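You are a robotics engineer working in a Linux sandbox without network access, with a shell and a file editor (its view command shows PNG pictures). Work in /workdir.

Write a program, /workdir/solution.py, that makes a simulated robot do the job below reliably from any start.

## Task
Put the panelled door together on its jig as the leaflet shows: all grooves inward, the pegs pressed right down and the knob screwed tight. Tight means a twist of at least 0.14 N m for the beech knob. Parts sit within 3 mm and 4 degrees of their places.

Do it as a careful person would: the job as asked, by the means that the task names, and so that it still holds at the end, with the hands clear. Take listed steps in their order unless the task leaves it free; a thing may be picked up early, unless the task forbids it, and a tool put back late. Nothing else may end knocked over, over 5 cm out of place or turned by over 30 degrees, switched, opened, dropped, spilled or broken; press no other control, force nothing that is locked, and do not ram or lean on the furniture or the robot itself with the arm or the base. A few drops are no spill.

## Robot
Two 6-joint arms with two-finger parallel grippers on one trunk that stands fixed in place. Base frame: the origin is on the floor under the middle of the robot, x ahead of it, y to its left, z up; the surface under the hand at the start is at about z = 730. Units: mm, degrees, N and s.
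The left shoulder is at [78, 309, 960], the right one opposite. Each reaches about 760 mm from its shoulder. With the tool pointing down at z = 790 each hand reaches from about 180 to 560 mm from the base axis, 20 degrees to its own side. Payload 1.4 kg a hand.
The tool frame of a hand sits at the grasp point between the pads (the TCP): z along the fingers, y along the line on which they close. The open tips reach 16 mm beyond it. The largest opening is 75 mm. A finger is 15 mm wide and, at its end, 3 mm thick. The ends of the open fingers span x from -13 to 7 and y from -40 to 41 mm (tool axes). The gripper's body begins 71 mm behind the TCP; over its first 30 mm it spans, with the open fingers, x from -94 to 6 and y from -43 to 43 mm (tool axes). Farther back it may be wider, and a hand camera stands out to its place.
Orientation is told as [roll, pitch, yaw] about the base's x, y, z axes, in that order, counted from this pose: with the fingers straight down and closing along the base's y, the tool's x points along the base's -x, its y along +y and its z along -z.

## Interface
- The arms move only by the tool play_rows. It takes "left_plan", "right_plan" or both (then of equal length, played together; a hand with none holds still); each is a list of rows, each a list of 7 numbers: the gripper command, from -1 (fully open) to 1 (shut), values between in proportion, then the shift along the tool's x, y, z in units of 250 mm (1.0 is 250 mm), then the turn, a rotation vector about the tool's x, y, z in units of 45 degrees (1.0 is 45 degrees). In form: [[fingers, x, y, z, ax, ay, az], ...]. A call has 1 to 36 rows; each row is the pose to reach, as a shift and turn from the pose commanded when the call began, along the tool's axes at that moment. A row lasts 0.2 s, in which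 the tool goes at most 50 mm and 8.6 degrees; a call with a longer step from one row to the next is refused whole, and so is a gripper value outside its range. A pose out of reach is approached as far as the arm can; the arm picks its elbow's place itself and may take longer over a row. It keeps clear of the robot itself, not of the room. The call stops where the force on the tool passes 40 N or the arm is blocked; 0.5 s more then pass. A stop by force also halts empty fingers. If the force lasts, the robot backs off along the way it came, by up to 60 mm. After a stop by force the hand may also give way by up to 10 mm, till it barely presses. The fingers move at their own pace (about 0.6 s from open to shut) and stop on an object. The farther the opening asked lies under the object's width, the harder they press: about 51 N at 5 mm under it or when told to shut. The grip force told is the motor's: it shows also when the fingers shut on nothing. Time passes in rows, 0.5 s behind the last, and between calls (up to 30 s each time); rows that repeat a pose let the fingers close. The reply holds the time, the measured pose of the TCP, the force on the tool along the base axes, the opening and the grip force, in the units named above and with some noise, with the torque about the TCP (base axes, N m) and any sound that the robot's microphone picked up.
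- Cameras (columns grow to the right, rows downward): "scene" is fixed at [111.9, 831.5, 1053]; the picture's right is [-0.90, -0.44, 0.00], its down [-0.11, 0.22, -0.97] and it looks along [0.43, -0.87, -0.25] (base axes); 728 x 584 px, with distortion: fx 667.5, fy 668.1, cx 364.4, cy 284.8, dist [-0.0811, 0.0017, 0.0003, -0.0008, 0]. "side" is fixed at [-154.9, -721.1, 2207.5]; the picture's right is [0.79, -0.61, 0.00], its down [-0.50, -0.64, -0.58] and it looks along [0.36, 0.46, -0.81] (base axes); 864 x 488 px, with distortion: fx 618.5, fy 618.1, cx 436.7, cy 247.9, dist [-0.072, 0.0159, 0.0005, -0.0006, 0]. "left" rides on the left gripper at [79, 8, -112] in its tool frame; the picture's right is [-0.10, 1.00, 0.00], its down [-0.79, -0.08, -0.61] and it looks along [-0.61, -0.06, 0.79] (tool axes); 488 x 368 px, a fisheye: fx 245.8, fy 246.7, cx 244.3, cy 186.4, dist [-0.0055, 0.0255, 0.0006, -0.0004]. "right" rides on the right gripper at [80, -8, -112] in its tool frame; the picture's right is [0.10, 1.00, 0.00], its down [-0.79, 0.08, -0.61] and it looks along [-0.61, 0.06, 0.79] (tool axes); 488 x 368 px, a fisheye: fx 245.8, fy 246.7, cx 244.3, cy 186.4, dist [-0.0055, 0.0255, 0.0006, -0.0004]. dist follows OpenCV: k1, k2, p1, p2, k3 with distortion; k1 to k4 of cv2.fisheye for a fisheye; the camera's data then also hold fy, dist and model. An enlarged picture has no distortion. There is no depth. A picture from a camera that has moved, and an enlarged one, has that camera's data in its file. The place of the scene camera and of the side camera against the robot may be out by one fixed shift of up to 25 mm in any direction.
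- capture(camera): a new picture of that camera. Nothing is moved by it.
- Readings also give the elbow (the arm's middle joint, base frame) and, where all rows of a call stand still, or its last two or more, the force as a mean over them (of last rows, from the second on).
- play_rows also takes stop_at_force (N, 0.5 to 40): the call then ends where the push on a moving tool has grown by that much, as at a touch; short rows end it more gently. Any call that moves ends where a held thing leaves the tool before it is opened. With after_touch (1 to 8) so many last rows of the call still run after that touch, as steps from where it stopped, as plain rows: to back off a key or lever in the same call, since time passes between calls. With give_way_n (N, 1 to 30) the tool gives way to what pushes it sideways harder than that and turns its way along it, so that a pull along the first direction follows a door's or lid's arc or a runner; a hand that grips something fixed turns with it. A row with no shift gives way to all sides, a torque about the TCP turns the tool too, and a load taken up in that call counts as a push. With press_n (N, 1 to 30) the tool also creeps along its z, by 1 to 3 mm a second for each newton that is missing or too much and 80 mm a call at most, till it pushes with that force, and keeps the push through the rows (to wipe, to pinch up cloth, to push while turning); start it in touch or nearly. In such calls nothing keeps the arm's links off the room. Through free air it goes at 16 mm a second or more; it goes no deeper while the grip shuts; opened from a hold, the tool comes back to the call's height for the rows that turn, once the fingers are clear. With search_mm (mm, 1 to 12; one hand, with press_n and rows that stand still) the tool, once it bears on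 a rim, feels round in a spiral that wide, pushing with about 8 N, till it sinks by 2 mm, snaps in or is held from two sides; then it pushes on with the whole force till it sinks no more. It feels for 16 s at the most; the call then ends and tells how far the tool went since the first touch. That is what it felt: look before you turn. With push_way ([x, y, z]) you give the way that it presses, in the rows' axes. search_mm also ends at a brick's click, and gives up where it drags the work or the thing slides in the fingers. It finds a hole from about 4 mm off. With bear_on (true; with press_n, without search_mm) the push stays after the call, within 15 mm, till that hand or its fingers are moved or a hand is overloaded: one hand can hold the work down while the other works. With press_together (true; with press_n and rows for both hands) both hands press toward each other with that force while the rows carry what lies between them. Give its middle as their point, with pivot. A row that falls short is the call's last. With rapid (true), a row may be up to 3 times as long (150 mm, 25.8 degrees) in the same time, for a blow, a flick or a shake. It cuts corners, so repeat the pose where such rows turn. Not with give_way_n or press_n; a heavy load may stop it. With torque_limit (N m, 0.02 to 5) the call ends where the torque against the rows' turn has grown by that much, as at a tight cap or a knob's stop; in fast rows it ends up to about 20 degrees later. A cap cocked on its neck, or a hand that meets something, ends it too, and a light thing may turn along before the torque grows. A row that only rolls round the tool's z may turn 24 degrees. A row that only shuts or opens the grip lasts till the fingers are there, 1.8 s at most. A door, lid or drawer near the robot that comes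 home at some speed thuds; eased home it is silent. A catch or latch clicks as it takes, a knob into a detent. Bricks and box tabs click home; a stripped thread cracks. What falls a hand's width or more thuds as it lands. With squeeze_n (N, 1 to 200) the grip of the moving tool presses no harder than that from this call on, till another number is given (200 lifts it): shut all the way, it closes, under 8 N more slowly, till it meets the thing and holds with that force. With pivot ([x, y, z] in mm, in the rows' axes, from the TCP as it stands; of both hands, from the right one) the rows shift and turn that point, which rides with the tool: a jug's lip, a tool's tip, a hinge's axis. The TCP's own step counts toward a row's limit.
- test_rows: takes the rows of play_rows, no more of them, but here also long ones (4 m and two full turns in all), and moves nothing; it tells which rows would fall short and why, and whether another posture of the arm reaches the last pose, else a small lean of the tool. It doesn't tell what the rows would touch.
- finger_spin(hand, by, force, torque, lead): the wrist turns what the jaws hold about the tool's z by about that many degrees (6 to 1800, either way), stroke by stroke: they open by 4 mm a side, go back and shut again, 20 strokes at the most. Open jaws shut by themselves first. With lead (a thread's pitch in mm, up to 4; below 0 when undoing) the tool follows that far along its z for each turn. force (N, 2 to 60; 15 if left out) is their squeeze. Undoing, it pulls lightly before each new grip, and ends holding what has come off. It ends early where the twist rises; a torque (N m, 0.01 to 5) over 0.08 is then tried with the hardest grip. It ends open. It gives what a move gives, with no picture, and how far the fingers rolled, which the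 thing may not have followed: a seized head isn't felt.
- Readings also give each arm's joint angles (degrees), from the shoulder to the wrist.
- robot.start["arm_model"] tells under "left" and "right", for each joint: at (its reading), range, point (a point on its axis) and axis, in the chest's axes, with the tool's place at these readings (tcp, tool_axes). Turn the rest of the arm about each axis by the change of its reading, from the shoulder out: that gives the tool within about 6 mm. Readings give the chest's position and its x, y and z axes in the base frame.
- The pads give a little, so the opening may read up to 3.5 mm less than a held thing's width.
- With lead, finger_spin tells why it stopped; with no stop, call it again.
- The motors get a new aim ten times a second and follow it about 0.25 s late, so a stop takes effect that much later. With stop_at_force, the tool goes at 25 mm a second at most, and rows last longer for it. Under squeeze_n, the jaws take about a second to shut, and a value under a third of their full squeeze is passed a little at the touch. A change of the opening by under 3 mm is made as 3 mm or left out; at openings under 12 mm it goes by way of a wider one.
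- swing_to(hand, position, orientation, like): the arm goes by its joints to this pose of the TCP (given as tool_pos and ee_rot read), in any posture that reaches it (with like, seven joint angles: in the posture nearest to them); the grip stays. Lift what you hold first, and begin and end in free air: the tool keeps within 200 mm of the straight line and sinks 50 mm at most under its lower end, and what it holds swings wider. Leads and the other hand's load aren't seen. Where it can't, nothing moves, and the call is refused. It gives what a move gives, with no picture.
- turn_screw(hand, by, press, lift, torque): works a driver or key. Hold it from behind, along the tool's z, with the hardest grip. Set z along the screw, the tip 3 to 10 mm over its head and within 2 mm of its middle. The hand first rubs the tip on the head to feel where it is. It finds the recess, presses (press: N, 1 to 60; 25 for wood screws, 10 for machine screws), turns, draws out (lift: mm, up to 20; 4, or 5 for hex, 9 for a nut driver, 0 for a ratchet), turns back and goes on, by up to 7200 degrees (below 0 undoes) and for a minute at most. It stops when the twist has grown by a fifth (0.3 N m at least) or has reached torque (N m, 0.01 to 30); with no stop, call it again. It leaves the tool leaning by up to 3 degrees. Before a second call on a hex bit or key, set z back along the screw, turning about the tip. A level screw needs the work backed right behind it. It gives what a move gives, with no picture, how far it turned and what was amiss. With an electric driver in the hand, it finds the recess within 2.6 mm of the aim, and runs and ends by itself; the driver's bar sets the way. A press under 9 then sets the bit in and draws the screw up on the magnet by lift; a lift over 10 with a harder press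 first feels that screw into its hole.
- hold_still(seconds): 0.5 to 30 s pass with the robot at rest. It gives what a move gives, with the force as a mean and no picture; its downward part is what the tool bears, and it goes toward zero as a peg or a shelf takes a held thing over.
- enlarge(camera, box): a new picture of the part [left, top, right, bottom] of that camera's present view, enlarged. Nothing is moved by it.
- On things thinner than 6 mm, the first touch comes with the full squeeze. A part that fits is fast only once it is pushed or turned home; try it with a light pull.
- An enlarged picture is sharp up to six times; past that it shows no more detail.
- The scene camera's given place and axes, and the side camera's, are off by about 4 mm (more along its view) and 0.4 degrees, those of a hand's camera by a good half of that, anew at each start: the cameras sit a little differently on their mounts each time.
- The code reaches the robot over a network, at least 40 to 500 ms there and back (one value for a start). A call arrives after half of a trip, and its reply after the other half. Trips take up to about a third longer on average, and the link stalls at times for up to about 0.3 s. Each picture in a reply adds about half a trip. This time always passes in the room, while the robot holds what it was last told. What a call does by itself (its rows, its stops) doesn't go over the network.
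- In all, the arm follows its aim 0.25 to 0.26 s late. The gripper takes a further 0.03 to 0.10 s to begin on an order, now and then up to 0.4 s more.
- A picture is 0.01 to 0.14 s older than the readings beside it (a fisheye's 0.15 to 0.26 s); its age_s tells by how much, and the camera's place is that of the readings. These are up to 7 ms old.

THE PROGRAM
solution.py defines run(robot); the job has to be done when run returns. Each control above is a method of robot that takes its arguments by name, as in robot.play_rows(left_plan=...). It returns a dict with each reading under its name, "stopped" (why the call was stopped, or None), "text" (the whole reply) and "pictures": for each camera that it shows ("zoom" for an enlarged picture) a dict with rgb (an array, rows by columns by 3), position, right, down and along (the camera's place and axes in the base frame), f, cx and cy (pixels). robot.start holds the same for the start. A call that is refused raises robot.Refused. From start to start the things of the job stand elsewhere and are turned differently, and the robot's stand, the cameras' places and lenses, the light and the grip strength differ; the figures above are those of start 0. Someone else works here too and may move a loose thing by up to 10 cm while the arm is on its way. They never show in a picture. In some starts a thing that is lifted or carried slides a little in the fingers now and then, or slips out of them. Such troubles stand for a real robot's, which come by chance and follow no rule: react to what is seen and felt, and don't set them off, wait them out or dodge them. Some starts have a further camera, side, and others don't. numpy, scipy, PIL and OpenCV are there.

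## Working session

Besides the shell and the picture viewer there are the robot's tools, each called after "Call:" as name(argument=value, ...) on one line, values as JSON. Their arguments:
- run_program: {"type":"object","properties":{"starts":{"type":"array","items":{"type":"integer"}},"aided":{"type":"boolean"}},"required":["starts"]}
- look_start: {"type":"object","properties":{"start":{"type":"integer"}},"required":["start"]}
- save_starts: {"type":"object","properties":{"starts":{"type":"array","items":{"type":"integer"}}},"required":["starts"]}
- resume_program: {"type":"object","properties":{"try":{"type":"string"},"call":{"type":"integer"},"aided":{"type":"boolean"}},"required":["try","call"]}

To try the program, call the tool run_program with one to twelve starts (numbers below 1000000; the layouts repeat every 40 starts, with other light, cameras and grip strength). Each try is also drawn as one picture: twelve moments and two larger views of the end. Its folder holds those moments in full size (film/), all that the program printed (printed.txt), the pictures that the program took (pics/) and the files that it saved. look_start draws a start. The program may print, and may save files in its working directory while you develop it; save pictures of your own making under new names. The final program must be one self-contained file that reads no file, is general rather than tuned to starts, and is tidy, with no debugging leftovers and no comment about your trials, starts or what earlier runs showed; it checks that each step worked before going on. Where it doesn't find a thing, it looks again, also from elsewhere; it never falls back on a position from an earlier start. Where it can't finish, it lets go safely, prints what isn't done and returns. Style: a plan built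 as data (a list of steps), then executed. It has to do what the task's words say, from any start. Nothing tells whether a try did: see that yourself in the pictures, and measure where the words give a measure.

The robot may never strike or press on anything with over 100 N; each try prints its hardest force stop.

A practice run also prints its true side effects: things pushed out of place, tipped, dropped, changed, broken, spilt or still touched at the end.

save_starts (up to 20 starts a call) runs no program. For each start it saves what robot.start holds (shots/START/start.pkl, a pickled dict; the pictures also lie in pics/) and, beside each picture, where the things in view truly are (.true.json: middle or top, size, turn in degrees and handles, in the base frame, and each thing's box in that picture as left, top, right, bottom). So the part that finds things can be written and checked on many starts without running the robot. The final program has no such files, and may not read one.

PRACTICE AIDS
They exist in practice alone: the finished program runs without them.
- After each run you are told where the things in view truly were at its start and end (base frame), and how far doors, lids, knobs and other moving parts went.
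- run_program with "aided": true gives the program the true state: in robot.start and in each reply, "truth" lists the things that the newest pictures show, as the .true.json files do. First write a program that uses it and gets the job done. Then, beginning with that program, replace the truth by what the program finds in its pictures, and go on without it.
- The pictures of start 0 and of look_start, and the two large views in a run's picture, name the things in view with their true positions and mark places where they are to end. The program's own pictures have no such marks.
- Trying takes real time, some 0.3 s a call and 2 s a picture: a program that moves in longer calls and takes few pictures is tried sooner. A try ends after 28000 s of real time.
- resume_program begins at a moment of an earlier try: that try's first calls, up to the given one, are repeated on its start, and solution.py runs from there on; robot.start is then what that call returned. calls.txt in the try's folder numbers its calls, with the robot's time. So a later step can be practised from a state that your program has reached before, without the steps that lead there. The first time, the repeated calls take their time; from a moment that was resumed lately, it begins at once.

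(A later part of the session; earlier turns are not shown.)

```bash
cd /workdir; grep -v "tap aim" runs/053_start278/trace.txt | sed -n '/===== 13/,$p' | cut -c1-150 | head -120; cat dev/src/6_grasp.py
```

```text
[441 990s] ===== 13 left peg of the hinge stile
[443 997s]  look r (15.1 4.2 127.2|12.1 -0.3 90.0) corr [ 0.2 -0.5  0.3] p:0/0.00/0.0 F(-25.8 -21.6 0.0|0.0 0.0 16.3) [0.2 0.  0.9] 39.5
[446 1014s]  look l (4.7 -39.9 106.5|-0.2 -12.2 0.0) corr [0.2 0.7 0.1] lm:83/0.71/0.4 p:0/0.00/0.0 F(-25.8 -21.6 0.0|0.0 0.0 16.3) [ 0.6 -0.4  0.4] 0
[449 1030s]  look r (-30.4 -21.5 127.8|12.3 -0.3 89.8) corr [ 0.5 -0.7 -0.2] hs:44/0.68/0.3 p:0/0.00/0.0 F(-25.8 -21.6 0.0|0.0 0.0 16.3) [0.7 0.  0.6]
[452 1045s]  look l (-24.5 -31.8 125.4|-0.3 -12.3 0.0) corr [0.2 0.8 0. ] fp:48/0.88/0.0 p:17/0.71/0.8 p:0/0.00/0.0 F(-25.8 -21.6 0.0|0.0 0.0 16.3) [ 
[454 1051s]  look l (61.4 5.9 108.0|-0.3 -12.3 -0.2) corr [-0.7 -1.1  0.6] p:0/0.00/0.0 F(48.6 17.8 18.9|-0.1 0.0 102.0) [-0.7  0.4 -0.6] 0.0
[454 1051s] righting at [ 60. 220.   0.] from (48.5 17.4 19.1|-0.7 -0.1 102.4)
[454 1051s] > push fallen peg at[48.5 17.4] by[-21.5  -4.7]
[457 1075s]  look l (64.9 20.6 64.6|-8.0 -2.3 -76.9) corr [0.4 0.8 0.5] sm:39/0.46/0.1 fp:48/0.92/0.3 fp:49/0.94/0.6 F(47.8 16.3 18.5|-0.0 0.0 102.6) 
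[462 1087s]  look l (39.6 15.5 60.4|-7.3 -0.9 -77.1) corr [-0.6 -0.4 -0.2] fp:44/1.00/1.0 F(24.7 10.4 16.9|3.3 0.4 103.9) [0.4 0.  0. ] 0.0
[462 1087s] < push True
[462 1087s] > push fallen peg at[24.7 10.4] by[  5.3 -21.4]
[465 1099s]  look l (19.3 34.6 56.5|0.1 0.5 13.9) corr [ 0.2 -0.   0. ] p:16/0.56/0.6 fp:41/0.98/0.9 F(24.8 12.6 19.8|3.9 1.4 104.4) [ 1.6 -1.3 -0.5] 
[469 1110s]  look l (25.1 15.0 63.6|0.1 -0.1 14.1) corr [-0.6 -0.7  0.5] p:17/0.59/0.6 fp:48/0.94/0.7 F(33.0 -11.0 17.7|0.3 -1.0 105.5) [-0.4  0.1  0.
[469 1110s] < push True
[469 1110s] > push fallen peg at[ 33. -11.] by[-5.9 21.2]
[472 1124s]  look l (42.3 -35.2 64.2|2.0 -7.9 15.8) corr [0.6 0.9 0.2] er:49/0.80/0.7 fp:48/0.96/0.8 F(33.7 -11.1 16.5|-0.4 -0.8 105.0) [-0.5  0.4  0.
[477 1136s]  look l (34.7 -14.9 59.8|2.6 -7.2 15.3) corr [ 0.8  0.2 -0.2] fp:47/1.00/1.0 F(28.6 12.5 16.8|-1.7 -0.3 111.8) [-1.2  0.4  0. ] 0.0
[477 1136s] < push True
[477 1136s] left peg of the hinge stile: no hand can take the fallen peg to its place. Trying again.
[481 1143s]  look l (8.4 80.1 131.6|0.2 0.6 -0.2) corr [-0.2 -0.4  0.2] fp:48/0.94/0.8 F(27.3 12.0 18.5|-0.2 1.0 113.1) [ 0.  -0.5 -1.1] 0.0
[484 1155s]  look r (10.1 -84.5 140.9|0.4 -0.2 -0.1) corr [ 0.7 -0.8  0.3] fp:47/0.91/0.5 fp:48/0.90/0.8 F(27.2 12.0 18.7|-0.5 0.8 113.0) [-0.1 -0.2 -
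[484 1155s] righting at [  60. -220.    0.] from (27.2 12.0 18.7|-0.5 0.8 113.0)
[484 1155s] > pick fallen peg right off8 tilt-8
[487 1167s]  look r (31.6 6.0 61.1|7.3 3.5 113.0) corr [0.4 0.3 0.6] lm:81/0.77/0.5 fp:49/0.78/0.8 F(26.9 11.8 19.4|-0.5 -0.3 112.9) [-0.3 -0.5  0.7] 
[490 1174s] < pick True
[491 1174s]  look r (27.7 3.5 53.0|6.4 3.3 113.0) corr [-0.9  1.  -0.3] er:21/0.76/0.5 lm:82/0.71/0.5 fp:8/0.88/0.9 L(24.6 10.5 34.7|-1.2 0.1 -67.2) [
[491 1174s] > put_down fallen peg right off8 tilt-8
[494 1184s]  look r (23.3 -214.8 35.0|-5.8 -5.8 -44.6) corr [-1.1 -0.1 -0. ] fp:8/1.00/1.0 L(28.8 -220.4 16.6|0.5 0.4 135.1) [-1.1  0.  -0.4] 8.5
[496 1187s]  look r (26.0 -214.5 21.3|-6.1 -6.6 -44.9) corr [ 0.5 -0.5  0.7] fp:8/0.62/0.6 L(31.8 -220.2 3.1|0.4 -0.2 134.6) [ 0.2 -0.1  1.2] 8.5
[497 1190s] > release fallen peg right off8 tilt-8
[501 1194s]  look r (23.4 -215.8 37.2|-6.8 -5.8 -44.4) corr [ 0.2 -0.9  0. ] fp:49/0.86/0.8 F(30.3 -221.4 0.0|0.0 0.0 135.8) [ 0.3  0.2 -1.1] 29.5
[501 1194s] > pick fallen peg right off8 tilt28
[504 1199s]  look r (40.7 -229.5 36.3|19.2 19.9 -43.9) corr [ 1.1  0.2 -0.4] fp:48/0.96/0.9 F(30.0 -221.4 0.0|0.0 0.0 135.6) [-0.6 -0.2 -1.1] 29.5
[508 1209s] < pick True
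[509 1209s]  look r (39.2 -232.3 34.7|19.6 20.2 -44.6) corr [ 0.4 -1.  -0.4] fp:24/0.96/1.0 L(28.9 -221.8 17.5|-0.2 0.1 -44.7) [ 0.   0.6 -0.4] 8.5
[517 1233s]  look r (57.6 -218.0 126.2|11.9 -0.2 89.9) corr [-0.1 -0.4  0.3] fp:0/0.00/0.0 F(64.5 -216.0 0.0|0.0 0.0 30.3) [0.  0.5 0.2] 29.5
[519 1240s]  look r (72.9 -207.6 91.4|0.1 -12.3 0.4) corr [-0.3  0.6  0.6] fp:0/0.00/0.0 F(59.5 -215.7 0.0|0.0 0.0 2.3) [-0.3 -0.3 -0.7] 29.5
[519 1240s] > pick peg right off0 tilt0
[522 1248s]  look r (62.6 -216.5 65.8|0.2 -0.4 15.7) corr [0.3 0.5 0.1] ks:40/0.57/0.1 fp:48/0.94/0.4 p:47/0.87/0.8 F(60.0 -218.5 0.0|0.0 0.0 0.8) [-1
[525 1255s] < pick True
[526 1255s]  look r (60.0 -219.6 59.8|-0.2 0.3 15.7) corr [ 0.3 -1.1 -0.2] ks:44/0.61/0.2 fp:48/0.94/0.4 p:0/0.00/0.0 L(58.4 -219.6 22.7|-0.2 0.3 15.7
[526 1255s] > put_down peg right off0 tilt0
[528 1261s]  look r (-149.6 -55.0 52.4|0.0 0.1 60.0) corr [ 0.  -0.5 -0.2] p:0/0.00/0.0 L(-150.8 -55.9 15.3|0.0 0.1 60.0) [ 0.3 -0.2 -0.1] 8.4
[530 1264s]  look r (-149.8 -53.2 38.9|0.2 0.1 60.1) corr [-0.3  0.9 -0.1] fp:22/0.77/0.8 p:0/0.00/0.0 L(-151.0 -54.0 1.8|0.2 0.1 60.2) [ 0.9 -0.4  0.
[531 1268s] > release peg right off0 tilt0
[535 1272s]  look r (-149.5 -55.5 60.6|-0.2 0.0 60.1) corr [0.3 1.3 0.2] p:47/0.94/0.9 F(-150.2 -56.1 0.0|0.0 0.0 60.1) [-0.3 -1.2  0. ] 30.4
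[535 1272s] > pick peg left off0 tilt0
[539 1288s]  look l (-147.8 -56.9 63.0|-0.4 -0.1 -59.6) corr [ 0.7  1.1 -0.1] p:47/0.87/0.8 F(-150.3 -56.4 0.0|0.0 0.0 60.1) [-0.3  0.1 -0.6] 30.0
[544 1301s] < pick True
[545 1301s]  look l (-151.6 -56.8 60.4|0.5 0.1 -60.2) corr [-0.9 -0.3  0.1] p:0/0.00/0.0 L(-151.8 -55.3 22.8|0.5 0.1 -60.1) [-0.3 -1.  -0.6] 8.5
[547 1307s]  look l (68.2 117.3 74.5|0.1 -0.3 -15.1) corr [ 0.1 -1.   0.6] hs:77/0.86/0.6 ks:27/0.48/0.0 p:11/1.00/1.0 L(68.3 117.1 37.2|-0.3 -1.1 -15
[550 1310s]  look l (67.9 118.2 56.6|0.2 0.6 -15.1) corr [-0.2 -0.5  0.3] ks:26/0.46/0.0 fp:48/0.88/0.5 p:23/1.00/1.0 L(67.5 118.3 19.5|-0.1 -0.4 -15.
[556 1323s]   !! play_rows None snap
[561 1328s]  look l (66.5 137.7 65.5|0.5 1.3 -15.1) corr [-0.  -0.2  0. ] ks:37/0.57/0.2 p:31/1.00/1.0 F(66.5 137.8 2.4|0.0 0.0 0.0) [ 0.8 -0.5  0.4] 
[561 1328s] DONE 13 left peg of the hinge stile (from 441) (66.5 137.8 2.4|0.0 0.0 0.0)
[561 1328s] [(66, 138, 20, 180), (-90, 138, 20, 0), (-10, -30, 25, 90), (-128, -319, 19, 0)]
[561 1328s] ===== 14 right peg of the knob stile
[561 1328s] > pick peg right off0 tilt0
[565 1341s]  look r (-126.5 -319.2 65.8|0.1 0.1 14.6) corr [ 0.5 -0.3  0.1] fp:27/0.74/0.2 p:22/0.41/0.0 p:23/1.00/1.0 F(-127.9 -319.1 2.0|0.0 0.0 0.0
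[568 1348s] < pick True
[569 1348s]  look r (-125.8 -318.2 65.3|-0.0 -0.3 15.2) corr [-0.1  0.7 -0.4] fp:27/0.70/0.0 p:17/0.76/0.2 p:22/0.55/0.4 p:11/1.00/1.0 L(-126.1 -318.4
[571 1353s]  look r (-87.5 -121.4 73.1|-0.2 0.1 44.9) corr [ 0.5  0.1 -0. ] p:12/1.00/1.0 L(-87.9 -121.8 36.2|0.7 -0.7 44.8) [-1.  -1.5 -0.4] 8.5
[574 1356s]  look r (-88.4 -118.6 56.7|-0.5 0.7 45.7) corr [-0.8  0.3  0.4] p:26/1.00/1.0 L(-89.3 -118.9 19.6|0.6 0.1 45.6) [-0.3  1.   5.5] 8.5
[585 1374s]  look r (-88.2 -137.5 67.6|-1.2 0.7 45.2) corr [ 0.1 -0.1 -0.2] p:30/1.00/1.0 F(-89.4 -138.3 3.4|0.0 0.0 -0.0) [ 0.2  0.3 -0.5] 29.5
[589 1382s]   !! play_rows None snap
[593 1385s]  look r (-88.2 -136.2 65.4|-0.0 0.4 45.0) corr [-0.2  0.2 -0.2] p:19/1.00/1.0 F(-89.3 -138.2 3.1|0.0 0.0 0.0) [ 0.7 -0.7  0.1] 0.0
[593 1385s] DONE 14 right peg of the knob stile (from 561) (-89.3 -138.2 3.1|0.0 0.0 0.0)
[593 1385s] [(66, 138, 20, 180), (-90, 138, 20, 0), (-10, -30, 25, 90), (-89, -138, 20, 0)]
[593 1385s] ===== 15 right peg of the hinge stile
[593 1385s] righting at [ -60. -220.    0.] from (-10.3 -35.3 15.9|0.3 -0.0 142.1)
[593 1385s] right peg of the hinge stile: no hand can take the fallen peg to its place. Trying again.
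[596 1400s]  look l (9.0 79.9 137.2|-0.0 -0.2 0.0) corr [-0.4 -1.2  1.1] j:97/0.90/0.0 p:14/1.00/1.0 F(-89.6 -138.3 3.5|0.0 0.0 0.0) [-1.5  0.1  0. ] 
[599 1412s]  look r (9.5 -85.9 141.4|0.4 -0.3 -0.4) corr [ 0.9 -1.7  0.1] j:98/0.94/0.4 p:0/0.00/0.0 F(-89.4 -138.2 3.1|0.0 0.0 0.0) [-0.9 -1.5  1. ] 
[599 1412s] righting at [ -60. -220.    0.] from (-10.0 -30.7 18.9|0.3 0.2 142.1)
[599 1412s] > push fallen peg at[-10.  -30.7] by[-17.4  13.5]
[602 1446s]  look r (12.1 -46.0 66.0|6.5 -5.3 51.8) corr [ 0.6 -0.7 -0. ] fp:48/1.00/1.0 F(-10.1 -30.3 18.9|0.3 0.2 141.8) [-0.4 -0.6 -0.5] 0.0
[607 1459s]  look r (-10.1 -32.5 62.5|5.6 -4.5 52.2) corr [-1.   0.7 -0.7] fp:48/0.92/0.8 F(-27.6 -14.0 16.2|-3.3 -4.3 138.2) [ 1.3  0.9 -0.3] 0.0
[607 1459s] < push True
[607 1459s] right peg of the hinge stile: no hand can take the fallen peg to its place. Trying again.
[610 1473s]  look l (10.9 80.9 138.0|-0.4 -0.4 0.3) corr [0.1 0.2 0.3] fp:48/0.85/0.5 F(-28.3 -15.6 18.7|-2.9 -4.8 137.8) [ 0.8 -0.1  0. ] 29.5
[613 1485s]  look r (9.4 -84.6 141.6|0.4 -0.4 -0.1) corr [ 0.3 -0.5  0. ] fp:48/0.92/0.7 F(-28.3 -15.6 18.8|-3.2 -4.6 137.7) [-0.3  0.4  0.1] 0.0
[613 1485s] righting at [  60. -220.    0.] from (-28.3 -15.6 18.8|-3.2 -4.6 137.7)
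[613 1485s] > pick fallen peg right off8 tilt28
[616 1492s]  look r (-21.5 -21.8 59.7|15.5 16.0 -41.7) corr [-0.   0.3 -0.3] fp:47/0.85/0.6 F(-28.3 -15.7 18.8|-2.7 -4.7 138.0) [-1.9 -0.7  0.1] 30.0
[619 1499s] < pick True
[620 1499s]  look r (-20.1 -24.3 52.0|15.8 16.4 -41.9) corr [ 1.3 -1.3 -0.4] fp:23/1.00/1.0 L(-28.8 -15.6 33.8|-3.2 -5.3 -42.6) [ 0.7  1.3 -0.3] 8.6
[628 1522s]  look r (58.7 -217.0 126.9|12.1 -0.3 90.0) corr [-0.2 -0.   0.2] fp:0/0.00/0.0 F(65.2 -216.6 0.0|0.0 0.0 30.0) [ 0.6 -0.3  0.5] 29.6
[630 1530s]  look r (74.0 -209.8 92.7|0.3 -12.9 0.3) corr [-0.1  0.4  0.4] fp:0/0.00/0.0 F(59.1 -217.6 0.0|0.0 0.0 0.1) [ 0.8 -0.1  0.5] 29.6
[630 1530s] > pick peg right off0 tilt0
[633 1536s]  look r (60.6 -217.9 64.6|0.2 -0.2 13.5) corr [0.1 0.2 0.2] hs:77/0.84/0.6 ks:30/0.50/0.0 p:47/0.94/0.8 p:23/0.48/0.0 F(59.7 -220.4 0.0|0.
[638 1549s] < pick True
[639 1549s]  look r (59.8 -220.3 59.1|-0.1 0.4 13.6) corr [ 0.2 -0.2 -0.4] ks:31/0.52/0.1 p:0/0.00/0.0 p:17/0.41/0.1 L(57.6 -220.7 22.4|-0.1 0.6 13.6)
[641 1555s]  look r (66.1 -119.3 73.4|0.3 -0.2 104.8) corr [ 0.  -0.4 -0.1] lm:34/0.79/0.6 p:14/1.00/1.0 L(66.6 -120.8 36.2|1.0 0.0 104.8) [0.2 0.1 0.
[644 1558s]  look r (64.6 -115.0 56.5|-0.2 -0.3 105.4) corr [-0.8  1.5  0.3] lm:62/0.63/0.3 p:31/1.00/1.0 L(65.0 -116.9 19.4|0.9 0.0 105.4) [-0.5 -0.1
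[650 1571s]   !! play_rows None snap
[655 1576s]  look r (64.6 -135.8 66.3|-1.3 0.3 105.1) corr [ 0.2 -0.5 -0.4] p:29/1.00/1.0 F(66.2 -138.0 2.7|0.0 0.0 -0.0) [-0.4 -0.6 -1. ] 29.5
[655 1576s] DONE 15 right peg of the hinge stile (from 593) (66.2 -138.0 2.7|0.0 0.0 -0.0)
[655 1576s] [(66, 138, 20, 180), (-90, 138, 20, 0), (66, -138, 20, 0), (-90, -138, 20, 0)]
[655 1576s] SNAP 


# ------------------------------------------------------------------ choosing a grasp

PAD = np.array([1.0, 0.0, 9.0])    # the middle of the pads' contact with a part, in the tool frame
# Things that are held by a round part: its diameter, and the fingertips' height over the thing's bottom.
ROUND_GRIPS = {"peg": (10, 21), "knob": (30, 13), "knob stile": (6, 21.5), "fallen peg": (10, 1.3), "fallen knob": (30, 7)}
# How far a held thing may slip between two looks: along, across and up between the pads, and turning about these axes.
SLIP_FLAT, SLIP_ROUND = (1.0, 0.1, 0.6, 0.3, 1.5, 0.2), (0.3, 0.1, 0.6, 0.3, 1.2, 1.0)
PRESSES = (8, 14, 20, 25, 30, 35)    # N on a peg
FIRM_STROKE = 30
TILTS = (0, -8, 8, -16, 16, -24, 24, -32, -40)
RIGHTING_TILT = 28    # a thing that is taken with the hand so tilted can be stood up


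def lowest_tip(T, gap):
    return min(apply(T, finger_corners(gap, sign).reshape(-1, 3))[:, 2].min() for sign in (-1, 1))


def cheapest(options, size=2):
    """The tuple with the lowest cost at its head."""
    return min(options, key=lambda option: option[0], default=(math.inf,) + (None,) * (size - 1))


def crowding(room):
    """The cost of having only so many mm of room around the hand."""
    return max(0, 7 - room) / 3 + max(0, 3.5 - room) if room > 1 else math.inf


class Grasp:
    """One way for an arm to hold a thing: fingers across its width, so far along it, the hand tilted along it."""

    def __init__(self, arm, thing, flip, offset, tilt):
        self.arm, self.thing, self.offset, self.tilt, self.round = arm, thing, offset, tilt, thing.kind in ROUND_GRIPS
        rolled = min(16 * abs(thing.pose()[2, 1]), 3.5 if "panel" in thing.kind else 5)    # the lower finger has to clear the board
        self.width, level = ROUND_GRIPS.get(thing.kind, (thing.shape.width, 3.5 + rolled))
        self.gap, self.rise = min(75.0, self.width + 20), thing.shape.height + 12 - level
        G = flat(offset, 0, flip) @ pose(turn=(0, tilt, 0)) @ TOOL_DOWN @ pose(-PAD)
        self.hold = moved(G, z=level - lowest_tip(G, 0))
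        self.awkward = (tilt / 14) ** 2 + (0 if self.round else (offset / (0.2 * thing.shape.length)) ** 2)
        if thing.kind == "peg":    # the camera would see the hole at a grazing angle
            self.awkward += (max(0, -tilt - 12) / 4) ** 2
        if thing.kind == "knob stile":    # its weight would swivel it between the pads
            self.awkward += 2 * abs(math.cos(flip * RAD))
        self.squeeze = 200 if self.width <= 10 else 40
        pads = flat(offset, 0, flip, apply(self.hold, PAD)[2])
        self.slip = np.linalg.solve(adjoint(np.eye(4)), adjoint(pads)) * (SLIP_ROUND if self.round else SLIP_FLAT)

    @staticmethod
    def options(arms, thing):
        shape = thing.shape
        flips, offsets, tilts = range(0, shape.period, 180), [k * shape.length / 10 for k in (0, -1, 1, -2, 2)], TILTS
        if shape.fallen:
            flips, offsets, tilts = (0, 180), [shape.length / 4], TILTS + (RIGHTING_TILT,)
        elif thing.kind in ROUND_GRIPS:
            flips, offsets = range(0, shape.period, 15), [0 if shape.round else STUD]
        return [Grasp(arm, thing, *choice) for arm in arms for choice in itertools.product(flips, offsets, tilts)]

    def tool(self, T):
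        """The tool's pose for the thing at T."""
        return T @ self.hold

    def strain(self, stations, things, gap):
        """The cost of having the thing at these poses, and those poses, turned as suits best if the thing allows."""
        shape, best = self.thing.shape, (math.inf, None)
        turned = [[T @ flat(0, 0, turn) for T in stations] for turn in range(0, 360, shape.period)]
        for cost, poses in sorted(((max(self.arm.stretch(self.tool(T)) for T in poses), poses) for poses in turned), key=lambda o: o[0]):
            if cost < best[0]:
                room = min(self.arm.clearance(self.tool(T), gap, things) for T in poses)
                cost += 6 * any(self.arm.hidden(self.tool(T), T[:3, 3]) for T in poses)
                best = cheapest([best, (cost + crowding(room), poses)])
        return best

    def pick_cost(self, T, things):
        """The cost of taking the thing where it lies at T, its pose for that, and the gap of the fingers."""
        for extra, gap in ((0, self.gap), (4, self.width + 12)):
            cost, poses = self.strain([T], things, gap)
            if poses:
                return self.awkward + extra + cost + 3 * self.thing.misses.count((self.arm, self.tilt)), poses[0], gap
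        return math.inf, None, None

    def work_cost(self, stations, things):
        if self.thing.kind == "knob" and self.tilt:
            return math.inf, None
        cost, poses = self.strain(stations, things, self.width + 5)
        return self.awkward + cost, poses


def free_places(arm, thing, things):
    """Poses on the board where the thing could lie with room around it."""
    outline = thing.shape.edges[::3]
    for x, y in itertools.product(range(-150, 151, 30), range(-330, 331, 55)):
        for yaw in range(0, thing.shape.period, 45):
            points = apply(flat(x, y, yaw), outline)
            if (np.abs(points[:, :2]) < (171, 395)).all() and arm.room(points, np.zeros(len(points)), things) > 14:
                yield flat(x, y, yaw)


def in_the_way(thing, T):
    """Whether a thing lying at T reaches into the area in which the door is put together."""
    x, y, _ = apply(T, thing.shape.edges).T
    return ((x < 90) & (np.abs(y) < 174)).any()


def plan_grasp(arms, thing, stations):
    """The best grasp of the thing on its way to the stations: cost, grasp, and the place for a regrasp or None."""
    things = arms[0].obstacles(thing)
    grasps = Grasp.options(arms, thing)
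    picks = [(g.pick_cost(thing.T, things)[0], g) for g in grasps]
    works = [(g.work_cost(stations, things)[0], g) for g in grasps]
    best = cheapest([(pick + work, g, None) for (pick, g), (work, _) in zip(picks, works) if pick < 20], 3)
    if best[0] > (19 if thing.kind == "peg" else 9):
        picks, works = ([o for arm in arms for o in sorted((o for o in options if o[1].arm is arm and o[0] < math.inf), key=lambda o: o[0])[:6]]
                        for options in (picks, works))
        for T in free_places(arms[0], thing, things):
            cost = 7 + (np.linalg.norm(T[:2, 3] - thing.T[:2, 3]) + np.linalg.norm(T[:2, 3] - stations[0][:2, 3])) / 300
            if cost + cheapest(picks)[0] + cheapest(works)[0] < best[0]:
                down, grasp = cheapest([(c + g.strain([T], things, g.gap)[0], g) for c, g in picks if cost + c + cheapest(works)[0] < best[0]])
                up = [c + g.awkward + g.strain([T], things, g.gap)[0] for c, g in works if cost + down + c < best[0]]
                best = cheapest([best, (cost + down + min(up, default=math.inf), grasp, T)])
    return best


def plan_righting(arms, thing):
    """Where to set down a fallen peg or knob: at a free place, and so nearly upright that it drops onto its foot."""
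    shape, things, options = thing.shape, arms[0].obstacles(thing), []
    standing = pose(turn=(0, 0.25 * shape.topples, 0)) @ inv(shape.axis)
    places = [T for T in free_places(arms[0], Thing("knob", None), things) if abs(T[0, 3]) < 125]
    for arm in arms:
        grasp, best = Grasp(arm, thing, 0, shape.length / 4, RIGHTING_TILT), (math.inf, None)
        for place, yaw in itertools.product(places, range(0, 360, 15)):
            T, cost = place @ flat(0, 0, yaw) @ standing, math.dist(place[:2, 3], thing.T[:2, 3]) / 200
            if cost + arm.stretch(grasp.tool(T)) < best[0]:
                best = cheapest([best, (cost + grasp.strain([T], things, grasp.gap)[0], T)])
        if best[1] is not None:
            options.append((plan_grasp(arms, thing, [best[1]])[0], best[1]))
    if not options:
        raise Trouble(f"no hand can stand the {thing.kind} up")
    return cheapest(options)[1]


def plan_push(arms, thing, point, way):
    """The best way to push a thing with shut fingers, by way along the line through point: cost, arm, the tool's pose at first touch."""
    things, (points, _), options = arms[0].obstacles(thing), hand_points(0), []
    line = flat(*point, math.degrees(math.atan2(way[1], way[0])))
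    along, outline = line[:2, 0], apply(inv(line) @ thing.T, thing.shape.edges)
    behind = outline[np.abs(outline[:, 1]) < 12, 0].min() - 30
    for level, yaw, lean, tilt, arm in itertools.product((4, 14, 23), (-90, 90, 0, 180), (0, -10, 10, -20, 20, -38, 38), TILTS, arms):
        cost = (tilt / 14) ** 2 + (lean / 8) ** 2 + level / 8 + (yaw % 180 == 0)
        if cost < cheapest(options)[0]:
            T = flat(0, 0, yaw) @ pose(turn=(lean, 0, 0)) @ pose(turn=(0, tilt, 0)) @ TOOL_DOWN
            T = line @ moved(T, behind, -apply(T, (2.5, 0, 13))[1], level - lowest_tip(T, 0))
            if arm.reach(moved(T, *(25 * along + way))) is None:
                continue
            for _ in range(7):
                apart = distances(thing.shape, thing.T, apply(T, points)).min()
                T = moved(T, *(apart * along))
            path = [moved(T, *shift) for shift in (-7 * along, way / 2, way + 4 * along)]
            cost += max(map(arm.stretch, path)) + 3 * arm.hidden(T, thing.T[:3, 3]) if apart < 0.5 else math.inf
            room = min(arm.clearance(U, 0, things) for U in path) if cost < cheapest(options)[0] else 0
            options.append((cost + crowding(room), arm, T))
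    return cheapest([option for option in options if option[0] < math.inf], 3)


def plan_press(arms, peg):
    """The best way to press on the top of a peg with shut fingertips: cost, arm and the tool's pose."""
    things, options = arms[0].obstacles(peg), []
    for tilt, yaw, arm in itertools.product(TILTS, range(0, 360, 15), arms):
        T = flat(0, 0, yaw) @ pose(turn=(0, tilt, 0)) @ TOOL_DOWN
        tips = apply(T, [(x, 0, TIP) for x in (0, 2.5, 5)])
        T = moved(T, *(apply(peg.T, (0, 0, 34)) - tips[np.argmin(tips[:, 2] - (0, 0.2, 0))]))
        cost = (tilt / 14) ** 2 + arm.stretch(T) + min(np.abs(inv(arm.pose()) @ T - np.eye(4))[:3].dot((60, 60, 60, 1)).max() / 30, 2)
        if cost < cheapest(options)[0]:
            q = arm.aim(T, (0, 0, -PRESSES[-1]))
            beyond = max(0, (JOINT_LIMITS[:, 0] - q).max(), (q - JOINT_LIMITS[:, 1]).max(), (10 - arm.allowance(q, 0)) / 3)
            options.append((cost + 2 * beyond + crowding(arm.clearance(T, 0, things)), arm, T))
    if cheapest(options)[0] == math.inf:
        raise Trouble("no hand can press the peg")
    return cheapest(options)


def ease_of_taking(arms, thing, T):
    """The cost of the best grasp of a thing that lies at T, 30 at most."""
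    things, best = arms[0].obstacles(thing), 30
    for grasp in sorted(Grasp.options(arms, thing), key=lambda g: g.awkward):
        if grasp.awkward < best - 1:
            best = min(best, grasp.pick_cost(T, things)[0])
    return best


def plan_shove(arms, thing):
    """The push that takes a thing to where it is easier to grip, without running into others; None if there is none."""
    solids, options, best = arms[0].world.solids(thing), [], (math.inf, None)
    for heading, length in itertools.product(range(0, 360, 90), (22, 45)):
        way = length * flat(0, 0, yaw_of(thing.T) + heading)[:2, 0]
        path = [resting(thing.shape, moved(thing.T, *(share * way)), solids) for share in (0.3, 0.6, 1, 1.15)]
        if all(-1 < T[2, 3] < thing.T[2, 3] + 2.5 for T in path) and (np.abs(path[-1][:2, 3]) < (160, 385)).all():
            ease = ease_of_taking(arms, thing, path[2])
            if ease < 25:
                options.append((ease + length / 30 + np.linalg.norm(path[2][:2, 3]) / 50, way))
    for cost, way in sorted(options, key=lambda option: option[0]):
        if cost < best[0]:
            best = cheapest([best, (cost + plan_push(arms, thing, thing.T[:2, 3], way)[0] / 2, way)])
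    return best[1]


def plan_spin(arms, knob):
    """The best way to turn the knob clockwise in strokes: cost, grasp, the yaw at which a stroke begins, and its angle.

    Last comes the yaw at which a short firm stroke begins: there the pads close along x, and can push the stile too.
    """
    things, options = arms[0].obstacles(knob), []
    for arm in arms:
        grasp = Grasp(arm, knob, 0, 0, 0)
        tools = {yaw: grasp.tool(flat(*knob.T[:2, 3], yaw, 18)) for yaw in range(0, 360, 15)}
        costs = {yaw: arm.stretch(T) if arm.clearance(T, grasp.gap, things) > 2 else math.inf for yaw, T in tools.items()}
        for first, sweep in itertools.product(tools, (150, 120, 90, 60)):
            rolls = [arm.joints_for(tools[(first - a) % 360]) for a in (0, sweep)]
            cost = max(costs[(first - a) % 360] for a in range(0, sweep + 1, 15))
            if cost < math.inf and abs(rolls[0][5] - rolls[1][5]) < sweep + 40:
                askew, firm = min((abs(wrap(first - a - FIRM_STROKE / 2 - 90, 180)), a) for a in range(0, sweep - FIRM_STROKE + 1, 15))
                options.append((cost + 300 / sweep + askew / 8, grasp, first, sweep, first - firm))
    if not options:
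        raise Trouble("no hand can turn the knob")
    return cheapest(options)
```

```bash
cd /workdir; cat dev/src/4_filter.py
```

```text
# ------------------------------------------------------------------ what is known of the world

LYING, PILED = (1, 1, 0, 0, 0, 1), (1, 1, 0.5, 1, 0.5, 1)    # how a thing can move that lies flat, or on other things
JOINT_TYPICAL = np.array([10, 30, 85, 65, 90, 0], float)
# Spread of each joint's error in degrees: offset, gain, sag, slow drift and play.
JOINT_ERRORS = np.array([[2.2] * 6, [0.5] * 6, [0, 0.6, 0.6, 0.6, 0.3, 0], [0.12] * 6, [0.04, 0.04, 0.04, 0.08, 0.08, 0.1]])


def point_rows(twists, point):
    """How a point moves with each of these twists about the origin."""
    return twists[:3] + np.cross(twists[3:].T, point).T


def piled(T):
    return abs(T[2, 3]) > 2.5 or T[2, 2] < 0.999


class Frame:
    """A pose that the filter estimates."""

    def __init__(self, T):
        self.T, self.index = T, None

    def pose(self):
        return self.T

    def shift(self, d):
        self.T = self.T @ pose(d[:3], d[3:])


class Thing(Frame):
    """A part or a fixture. While a hand holds it, T is its pose in that hand's tool frame."""

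    def __init__(self, kind, T):
        super().__init__(T)
        self.kind = kind
        self.hand = self.goal = None
        self.fixed = self.lost = False
        self.trail = []    # the poses from which it may have fallen
        self.misses = []    # the arm and the tilt of each grasp that missed it

    @property
    def shape(self):
        return SHAPES[self.kind]

    def tumbled(self):
        """Whether it is a peg or the knob that is lost and may have fallen over."""
        return self.lost and self.shape.round and bool(self.trail)

    def pose(self):
        return self.T if self.hand is None else self.hand.pose() @ self.T

    def jacobian(self, size):
        A = np.zeros((6, size)) if self.hand is None else self.hand.jacobian(size)
        A[:, self.index] += adjoint(self.pose())
        return A


class ArmModel:
    """Where an arm's tool and camera truly are, given its joint readings."""

    def __init__(self, world, side, tool, camera):
        self.world, self.side = world, side
        self.shoulder = pose((60, 300 * side, 960))
        self.root = world.add(Frame(self.shoulder), [8] * 3 + [0.15] * 3)
        self.mount = world.add(Frame(inv(tool) @ camera), [2.0] * 3 + [0.25] * 3)
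        self.errors, self.index = np.zeros_like(JOINT_ERRORS), None
        world.add(self, JOINT_ERRORS.ravel())
        self.q, self.gap, self.tool = inverse(side, moved(TOOL_DOWN, 400, 300 * side, 850)), 75.0, None
        rows = point_rows(self.jacobian(len(world.P)), self.pose()[:3, 3])
        rows[:, world.base.index] = 0
        world.measure(rows, np.zeros(3), 2.5)    # mid-reach the fingertips are near their readings, whatever the angles' errors
        self.q, self.tool = inverse(side, tool), None

    def shift(self, d):
        self.errors = self.errors + d.reshape(-1, 6)
        self.tool = None

    def basis(self, q):
        T, points, axes = chain(self.side, q)
        lever = np.cross(apply(T, (-44, 0, -110)) - points, (0, 0, -1))
        sag = (lever * axes).sum(1) / 300 - (0, 1.2, 0.8, 0, 0, 0)
        return np.array([np.ones(6), (q - JOINT_TYPICAL) / 100, sag, np.ones(6), np.ones(6)])

    def stand(self):
        return self.world.base.T @ self.root.T @ inv(self.shoulder)

    def joint_errors(self, q):
        return (self.errors * self.basis(q)).sum(0)

    def pose_at(self, q):
        return self.stand() @ forward(self.side, q + self.joint_errors(q))

    def pose(self):
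        if self.tool is None:
            self.tool = self.pose_at(self.q)
        return self.tool

    def camera(self):
        return self.pose() @ self.mount.T

    def joints_for(self, T):
        """The joint readings at which the tool is truly at T, or None."""
        q = inverse(self.side, inv(self.stand()) @ T)
        return None if q is None else q - self.joint_errors(q - self.errors[0])

    def jacobian(self, size):
        A, stand, basis = np.zeros((6, size)), self.stand(), self.basis(self.q)
        _, points, axes = chain(self.side, self.q + (self.errors * basis).sum(0))
        axes = axes @ stand[:3, :3].T * RAD
        twists = np.c_[np.cross(apply(stand, points), axes), axes].T
        A[:, self.index] = np.tile(twists, len(basis)) * basis.ravel()
        A[:, self.world.base.index] = adjoint(self.world.base.T)
        A[:, self.root.index] = adjoint(self.world.base.T @ self.root.T)
        return A

    def camera_jacobian(self, size):
        A = self.jacobian(size)
        A[:, self.mount.index] += adjoint(self.camera())
        return A

    def set_reading(self, tool):
        q = inverse(self.side, tool)
        if q is not None:
            travel = np.abs(q - self.q).sum()
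            for row, length in ((3, 80.0), (4, 1.0)):
                keep = math.exp(-travel / length)
                self.errors[row] *= keep
                self.world.blur(self.index[6 * row:6 * row + 6], JOINT_ERRORS[row] * math.sqrt(1 - keep ** 2), keep)
            self.q, self.tool = q, None


class World:
    """A Kalman filter over the robot's stand, the arms' errors and the poses of all things."""

    def __init__(self):
        self.blocks, self.things, self.P = [], [], np.zeros((0, 0))
        self.random, self.heard = np.random.default_rng(0), ""
        self.base = self.add(Frame(np.eye(4)), [15, 15, 3, 0.05, 0.05, 1.5])
        self.board, self.jig = self.add_thing("board", np.eye(4), 0), self.add_thing("jig", np.eye(4), 0)
        self.board.fixed = self.jig.fixed = True
        self.base.shape = SHAPES["pedestal's cover"]

    def add(self, item, sigma):
        size, sigma = len(self.P), np.asarray(sigma, float)
        item.index = np.arange(size, size + len(sigma))
        self.P = np.pad(self.P, (0, len(sigma)))
        self.P[item.index, item.index] = sigma ** 2
        self.blocks.append(item)
        return item

    def add_thing(self, kind, T, sigma):
        self.things.append(self.add(Thing(kind, T), np.multiply(sigma, LYING)))
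        return self.things[-1]

    def blur(self, index, sigma, keep=1.0):
        """Add uncertainty: a sigma for each of these states, or a matrix whose columns are ways in which they change together."""
        ways = sigma if np.ndim(sigma) == 2 else np.diag(sigma)
        self.P[index] *= keep
        self.P[:, index] *= keep
        self.P[np.ix_(index, index)] += ways @ ways.T

    def put(self, thing, T, sigma, hand=None):
        """Start a thing's estimate afresh at T."""
        thing.hand, thing.lost, thing.trail = hand, False, []
        thing.T = T if hand is None else inv(hand.pose()) @ T
        self.blur(thing.index, sigma, 0.0)

    def found_at(self, thing, T, mm=1.5):
        self.put(thing, T, np.multiply(mm, PILED if piled(T) else LYING))

    def let_fall(self, thing, since):
        """A held thing has left the fingers on its way from since: it lies about there if it was down already, else it is lost."""
        T = thing.pose()
        way = np.linalg.norm(T[:2, 3] - since[:2, 3])
        trail = [T] + blend(T, since, 1 + int(way / 11))[:11]
        self.put(thing, flat(*trail[len(trail) // 2][:2, 3], yaw_of(T)), np.multiply(4, LYING))
        if max(T[2, 3], since[2, 3]) > 5 or thing.shape.round:
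            thing.lost, thing.trail = True, trail

    def attach(self, thing, hand, turn):
        """From now on the thing rides with this hand; its frame is turned by turn, which leaves its looks the same."""
        size, T = len(self.P), thing.pose() @ turn
        F = np.eye(size)
        F[thing.index] = np.linalg.solve(adjoint(T), thing.jacobian(size) - hand.jacobian(size))
        thing.hand, thing.T, self.P = hand, inv(hand.pose()) @ T, F @ self.P @ F.T

    def disturb(self, thing, mm):
        """A lying thing may have been pushed by about this much. Pushes that nobody saw don't add up without end."""
        scale = np.multiply((1, 1, 0, 0, 0, min(100 / thing.shape.length, 2)), LYING)
        left = ((1 + 1.2 * mm) * scale) ** 2 - self.P[thing.index, thing.index]
        self.blur(thing.index, np.sqrt(left.clip(0, (mm * scale) ** 2)))

    def shift(self, d):
        for item in self.blocks:
            item.shift(d[item.index])

    def measure(self, rows, misses, sigma):
        gain = self.P @ rows.T @ np.linalg.inv(rows @ self.P @ rows.T + sigma ** 2 * np.eye(len(rows)))
        self.shift(gain @ misses)
        self.P = self.P - gain @ rows @ self.P

    def rests_at(self, thing, z):
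        """Take in that the thing's bottom was felt to be at this height."""
        place = thing.pose()[:3, 3]
        self.measure(point_rows(thing.jacobian(len(self.P)), place)[2:], [z - place[2]], 0.3)

    def known(self):
        return [thing for thing in self.things if not thing.lost]

    def solids(self, *but):
        """Shape and pose of all that is known to lie about."""
        return [(t.shape, t.T) for t in self.known() if t.hand is None and t not in but]

    def align(self, edges, A, P):
        """Search widely for the twist A x that lays these edges on the picture; give x and what is left of P."""
        lever = np.array([1, 1, 1, 200, 200, 200])[:, None]
        variance, axes = np.linalg.eigh((lever * A) @ P @ (lever * A).T)
        change = P @ (lever * A).T @ axes / np.sqrt(variance.clip(1e-6))    # of x, for one sigma along each axis
        lines = [e.linearise() for e in edges]
        J = np.concatenate([line[1] for line in lines]) @ A @ change
        width = np.percentile(np.linalg.norm(J, axis=1), 80)
        if width < 0.7:
            return np.zeros(len(P)), P
        reach = round(min(3.5 * width + 2, 45))
        rise = np.concatenate([e.view.edge_profiles(line[0], e.normals, reach, e.walnut)[1] for e, line in zip(edges, lines)])
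        rise = (rise / max(np.percentile(rise.max(1), 60), 5)).clip(0, 1) ** 2
        keep = self.random.permutation(len(J))[:350]
        J, rise, best = J[keep], rise[keep], np.zeros((1, 6))
        for jitter in (1.1, 0.5, 0.25, 0.12, 0.06, 0.03):
            blur = max(0.4 * jitter * width, 0.6)
            wide = cv2.dilate(rise, np.ones((1, 2 * int(2 * blur) + 1), np.uint8))
            wide = np.pad(cv2.GaussianBlur(wide, (0, 1), 2 * blur), ((0, 0), (1, 1)))
            trials = np.r_[best, best[np.arange(1500) % len(best)] + jitter * self.random.normal(size=(1500, 6))]
            column = (2 * (trials @ J.T + reach) + 1.5).clip(0, wide.shape[1] - 1).astype(int)
            score = wide[np.arange(len(J)), column].sum(1) * 40 / (len(J) + 20) - 0.25 * (trials ** 2).sum(1)
            best = trials[np.argsort(-score)[:40]]
        return change @ best[0], P - change @ change.T

    def normal_equations(self, arm, edges, scale):
        """Information and gradient of the robust edge fit."""
        size = len(self.P)
        eye, H, b = arm.camera_jacobian(size), np.zeros((size, size)), np.zeros(size)
        for e in edges:
            px, J, per_mm = e.linearise()
            miss = (px * e.normals).sum(1) - e.found
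            noise = np.hypot(0.3, 0.25 * per_mm) * np.where(e.sharp, 1, 2.5)
            weight = (e.strength / e.view.contrast).clip(0, 1) ** 2 / (1 + (miss / (scale * noise)) ** 2) ** 2
            weight /= noise ** 2 * (2 + len(miss) / 25)
            A = e.body.jacobian(size) - eye
            H += A.T @ (J.T @ (J * weight[:, None])) @ A
            b += A.T @ (J.T @ (weight * miss))
        return H, b

    def fit(self, arm, views, offset=(0, 0)):
        """Take in one look of an arm's camera. The search starts offset by so many mm. Gives each thing's agreement."""
        size, things, wide = len(self.P), self.known(), views[0]
        for view in views:
            view.free[:] = 1
            view.hide_gripper(arm.mount.T, arm.gap)

        def gather(view):
            fingers = finger_edges(view, things, arm) if arm.gap > 74 else []
            return expected_edges(view, things + [self.base], things), fingers

        def advance(step):
            self.shift(step)
            total[:] += step
            for view in views:
                view.camera = arm.camera()

        total, P = np.zeros(size), self.P
        A = arm.camera_jacobian(size)[:2]
        advance(P @ A.T @ np.linalg.solve(A @ P @ A.T, offset))
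        edges, fingers = gather(wide)
        groups = [([e for e in edges if e.body.hand is None], self.board)] + [([e], e.body) for e in fingers + edges]
        for group, body in groups:
            if sum(len(e.points) for e in group) >= 8:
                step, P = self.align(group, body.jacobian(size) - arm.camera_jacobian(size), P)
                advance(step)
        H = np.zeros((size, size))
        for used, reach, scales in ((views[:1], 4, (6, 4, 3)), (views, 3, (4, 3, 2.5)), (views, 2, (2.5, 2.5))):
            edges = [e for view in used for e in sum(gather(view), [])]
            for e in edges:
                e.search(round(max(reach, 0.6 * reach * e.view.f[0] / wide.f[0])))
            for view in used:
                view.contrast = max(6, 0.5 * np.percentile(np.concatenate([[0]] + [e.strength for e in edges if e.view is view]), 70))
            for scale in scales:
                H, b = self.normal_equations(arm, edges, scale)
                advance(self.P @ np.linalg.solve(np.eye(size) + H @ self.P, H @ total - b) - total)
        P = self.P @ np.linalg.inv(np.eye(size) + H @ self.P)
        self.P = (P + P.T) / 2
        return {thing: Agreement([e for e in edges if e.body is thing]) for thing in self.things}

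    def first_fit(self, arm, views):
        """Fit an arm's first look, searching from several offsets. Tells whether the jig was recognised."""
        before, results = self.save(), []
        for offset in itertools.product((0, -30, 30), (0, -40, 40)):
            fits = self.fit(arm, views, offset)
            results.append((sum(fit.hits - 0.5 * fit.count for fit in fits.values()), offset))
            self.restore(before)
        fits = self.fit(arm, views, max(results)[1])
        found = fits[self.jig].count > 30 and fits[self.jig].share > 0.8 and fits[self.board].hits > 35
        if not found:
            self.restore(before)
        return found

    def fit_widely(self, arm, views):
        """Fit a look. Where much of it disagrees, the arm may be farther off its readings than was thought."""
        def score(fits):
            return np.array([sum(fit.score for t, fit in fits.items() if t.hand is None and t.fixed >= fixed) for fixed in (0, 1)])

        before = self.save()
        fits = self.fit(arm, views)
        hits, count = np.sum([(fit.hits, fit.count) for t, fit in fits.items() if t.hand is None and t is not self.board], 0)
        if count - hits > 12 + 0.08 * count:
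            after = self.save()
            self.restore(before)
            self.blur(arm.index[18:24], [0.8] * 6)
            wider = self.fit(arm, views)
            if (score(wider) - score(fits) > (15 + 0.06 * count, -5)).all():
                return wider
            self.restore(after)
        return fits

    def take_in(self, arm, views):
        """Fit a look; things that don't fit where they were get a wider search, or are given up as lost."""
        before = self.save()
        fits = self.fit_widely(arm, views)
        doubtful = [t for t, fit in fits.items() if fit.poor and not t.fixed and t.hand is None and t.kind != "peg"]
        if doubtful:
            found = {t: self.settle(t, views, t.T, piled(t.T)) for t in doubtful}
            self.restore(before)
            for thing, (fit, T) in found.items():
                if fit.good and fit.hits > fits[thing].hits:
                    self.found_at(thing, T)
                elif fits[thing].share < 0.3 and fits[thing].count > 40:
                    thing.lost = True
            fits = self.fit_widely(arm, views)
        return fits

    def save(self):
        return self.P.copy(), [dict(vars(item)) for item in self.blocks]

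    def restore(self, saved):
        self.P = saved[0].copy()
        for item, fields in zip(self.blocks, saved[1]):
            vars(item).update(fields)

    def settle(self, thing, views, T, on_top=False):
        """Try a thing near pose T, maybe on top of others, in views whose cameras are known; gives the agreement and the pose."""
        trial = Thing(thing.kind, T)
        things = [t for t in self.known() if t is not thing] + [trial]
        for spread in (5, 2.5, 1) if on_top else (4, 1):
            if on_top:
                trial.T = resting(trial.shape, trial.T, self.solids(thing))
            edges = [e for view in views for e in expected_edges(view, things + [self.base], [trial])]
            if edges:
                sigma = np.multiply((spread, spread, 2, 2, 2, spread * 100 / max(trial.shape.length, 100)), PILED if piled(trial.T) else LYING)
                trial.shift(self.align(edges, adjoint(trial.T), np.diag(sigma ** 2))[0])
        for e in edges:
            e.search(3)
        return Agreement(edges), trial.T

    def check_ends(self, thing, views):
        """Turn a lying thing end for end if it fits these views better so."""
        (same, _), (turned, T) = (self.settle(thing, views, thing.T @ flat(0, 0, turn), piled(thing.T)) for turn in (0, 180))
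        if turned.good and turned.score > same.score + 15 and turned.share > same.share:
            self.found_at(thing, T)

    def agreement(self, views, *wanted):
        """How well these things, as they are believed to be, agree with the views."""
        things = self.known() + [thing for thing in wanted if thing not in self.things]
        edges = [e for view in views for e in expected_edges(view, things + [self.base], wanted)]
        for e in edges:
            e.search(round(3 * e.view.f[0] / views[0].f[0]))
        return Agreement(edges)

    def find_board(self, views):
        """A first guess at the board: a dark rectangle on the light table."""
        grid = level_grid((160, 800), (-650, 650), 750, 5)
        _, T = best_match(plan_map(views, grid, [self.base]), grid, 480, range(-20, 21, 2), board_zones)
        self.base.T = inv(moved(T, z=750))

    def find_lost(self, views, thorough):
        """Search these views for the things that are lost, the largest first.

        A thing has to show all its sides. A thorough search asks for less, and also tries it on top of others.
        """
        grid = level_grid((-200, 200), (-430, 430), 15, 2)
        image = plan_map(views, grid, [self.base], footprint(self.board.shape, flat(0, 0), grid, -6))
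        for thing in 2 * sorted(self.things, key=lambda t: (t.lost, -t.shape.length * t.shape.width)):
            if thing.lost:
                guesses = [T @ flat(0, 0, turn) for T in likely_places(thing.shape, image, grid) for turn in range(0, thing.shape.period, 180)]
                results = [self.settle(thing, views, T) for T in guesses]
                results = [(fit, T) for fit, T in results if fit.good and fit.sides > 2 + (thing.shape.length < 300)]
                if results:
                    self.found_at(thing, max(results, key=lambda r: r[0].share)[1])
                elif thorough:
                    self.find_awkward(thing, views, guesses)
                    thorough = False
            if not thing.lost and thing is not self.board and thing.hand is None:
                image[footprint(thing.shape, thing.T, grid, 3)] = -0.3

    def find_turned(self, thing, views):
        """Look for a peg or the knob that was let fall: in a hole, or standing or on its side on the board or the door.

        It is found once it shows plainly in two views. Tells whether it shows in the last one, and thing.T then tells where.
        """
        name, solids = thing.kind.split()[-1], self.solids(self.board)
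        holes = [flat(x, y, 0, 2) for x, y in PEG_RACK] + [moved(thing.goal, z=z) for z in (4, 12) if thing.goal is not None]
        trials = [(Thing(name, T), 0.4) for T in holes if name == "peg"]
        for kind, ground in itertools.product((name, "fallen " + name), (0, 20)):
            shape = SHAPES[kind]
            grid = level_grid((-200, 200), (-430, 430), ground + shape.height / 2, 2)
            image = plan_map(views[-1:], grid, [self.base], footprint(self.board.shape, flat(0, 0), grid, -2), name == "peg")
            for other, U in solids:
                image[footprint(other, U, grid, 3) & (other.tone == shape.tone)] = -0.3
            for T, turn, on_top in itertools.product(likely_places(shape, image, grid), range(0, shape.period, 180), {True, ground > 0}):
                _, T = self.settle(Thing(kind, T), views, T @ flat(0, 0, turn), on_top)
                free = min(distances(other, U, apply(T, [(0, 0, 5)]))[0] for other, U in solids) > 3
                if free and T[2, 3] > -3 and (shape.fallen or tilt_of(T) < 10):
                    trials.append((Thing(kind, T), 0.75))

        def score(trial, part, view):
            """Nothing unless that part of its outline is in sight and agrees."""
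            fit, outline = self.agreement([view], trial), round_outline(trial.shape, apply(inv(trial.T), view.camera[:3, 3]))[0]
            return max(fit.score, 0) * (fit.good and fit.count > part * len(outline))

        results = [([score(trial, part, view) for view in views], trial) for trial, part in trials
                   if all(math.dist(trial.T[:2, 3], U[:2, 3]) > 9 for other, U in solids if other.round)]
        scores, trial = max(results, key=lambda r: (r[0][-1] > 0, min(r[0]) > 0, sum(r[0])), default=([0], None))
        if len(scores) > 1 and min(scores) > 0:
            thing.kind = trial.kind
            self.found_at(thing, trial.T, 2)
        elif scores[-1] > 0:
            thing.T = trial.T
        return scores[-1] > 0

    def find_awkward(self, thing, views, guesses):
        """Look for a thing that lies against others, on them or over the board's edge: with it the pictures make more sense."""
        results = [self.settle(thing, views, T) for T in guesses] + [self.settle(thing, views, T, True) for T in guesses + thing.trail]
        results = sorted((r for r in results if r[0].good and r[0].sides > 1), key=lambda r: -r[0].score)[:5]
        without = self.agreement(views, *self.known()).score
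        gains = [(self.agreement(views, *self.known(), Thing(thing.kind, T)).score - without, T) for _, T in results]
        gain, T = max(gains, key=lambda r: r[0], default=(0, None))
        if gain > 20 * len(views):
            self.found_at(thing, T, 2)


class Agreement:
    """How well a thing's expected edges were found: in all, and on the worst of the sides in sight."""

    def __init__(self, edges):
        hits, side = [np.zeros(0, bool)], [np.zeros(0, int)]
        for e in edges:
            px, J, per_mm = e.linearise()
            near = np.abs((px * e.normals).sum(1) - e.found) < np.where(e.sharp, 0.5, 2.0) + 0.7 * per_mm
            x, y = (J[:, :3] @ e.body.pose()[:3, :2]).T
            hits.append(near & (e.strength > 0.35 * e.view.contrast))
            side.append(np.where(np.abs(x) > np.abs(y), x > 0, 2 + (y > 0)))
        hits, side = np.concatenate(hits), np.concatenate(side)
        shares = [hits[side == k].mean() for k in range(4) if (side == k).sum() >= 5]
        self.count, self.hits, self.sides = len(hits), hits.sum(), len(shares)
        self.share, self.score = self.hits / max(self.count, 1), self.hits - 1.5 * (self.count - self.hits)
        self.worst = min(shares, default=self.share)
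        self.good = self.count >= 15 and self.share > 0.7 and self.worst > (0.35 if self.share < 0.85 else 0.2)
        self.poor = self.count >= 25 and (self.share < 0.6 or self.worst < 0.2)
```

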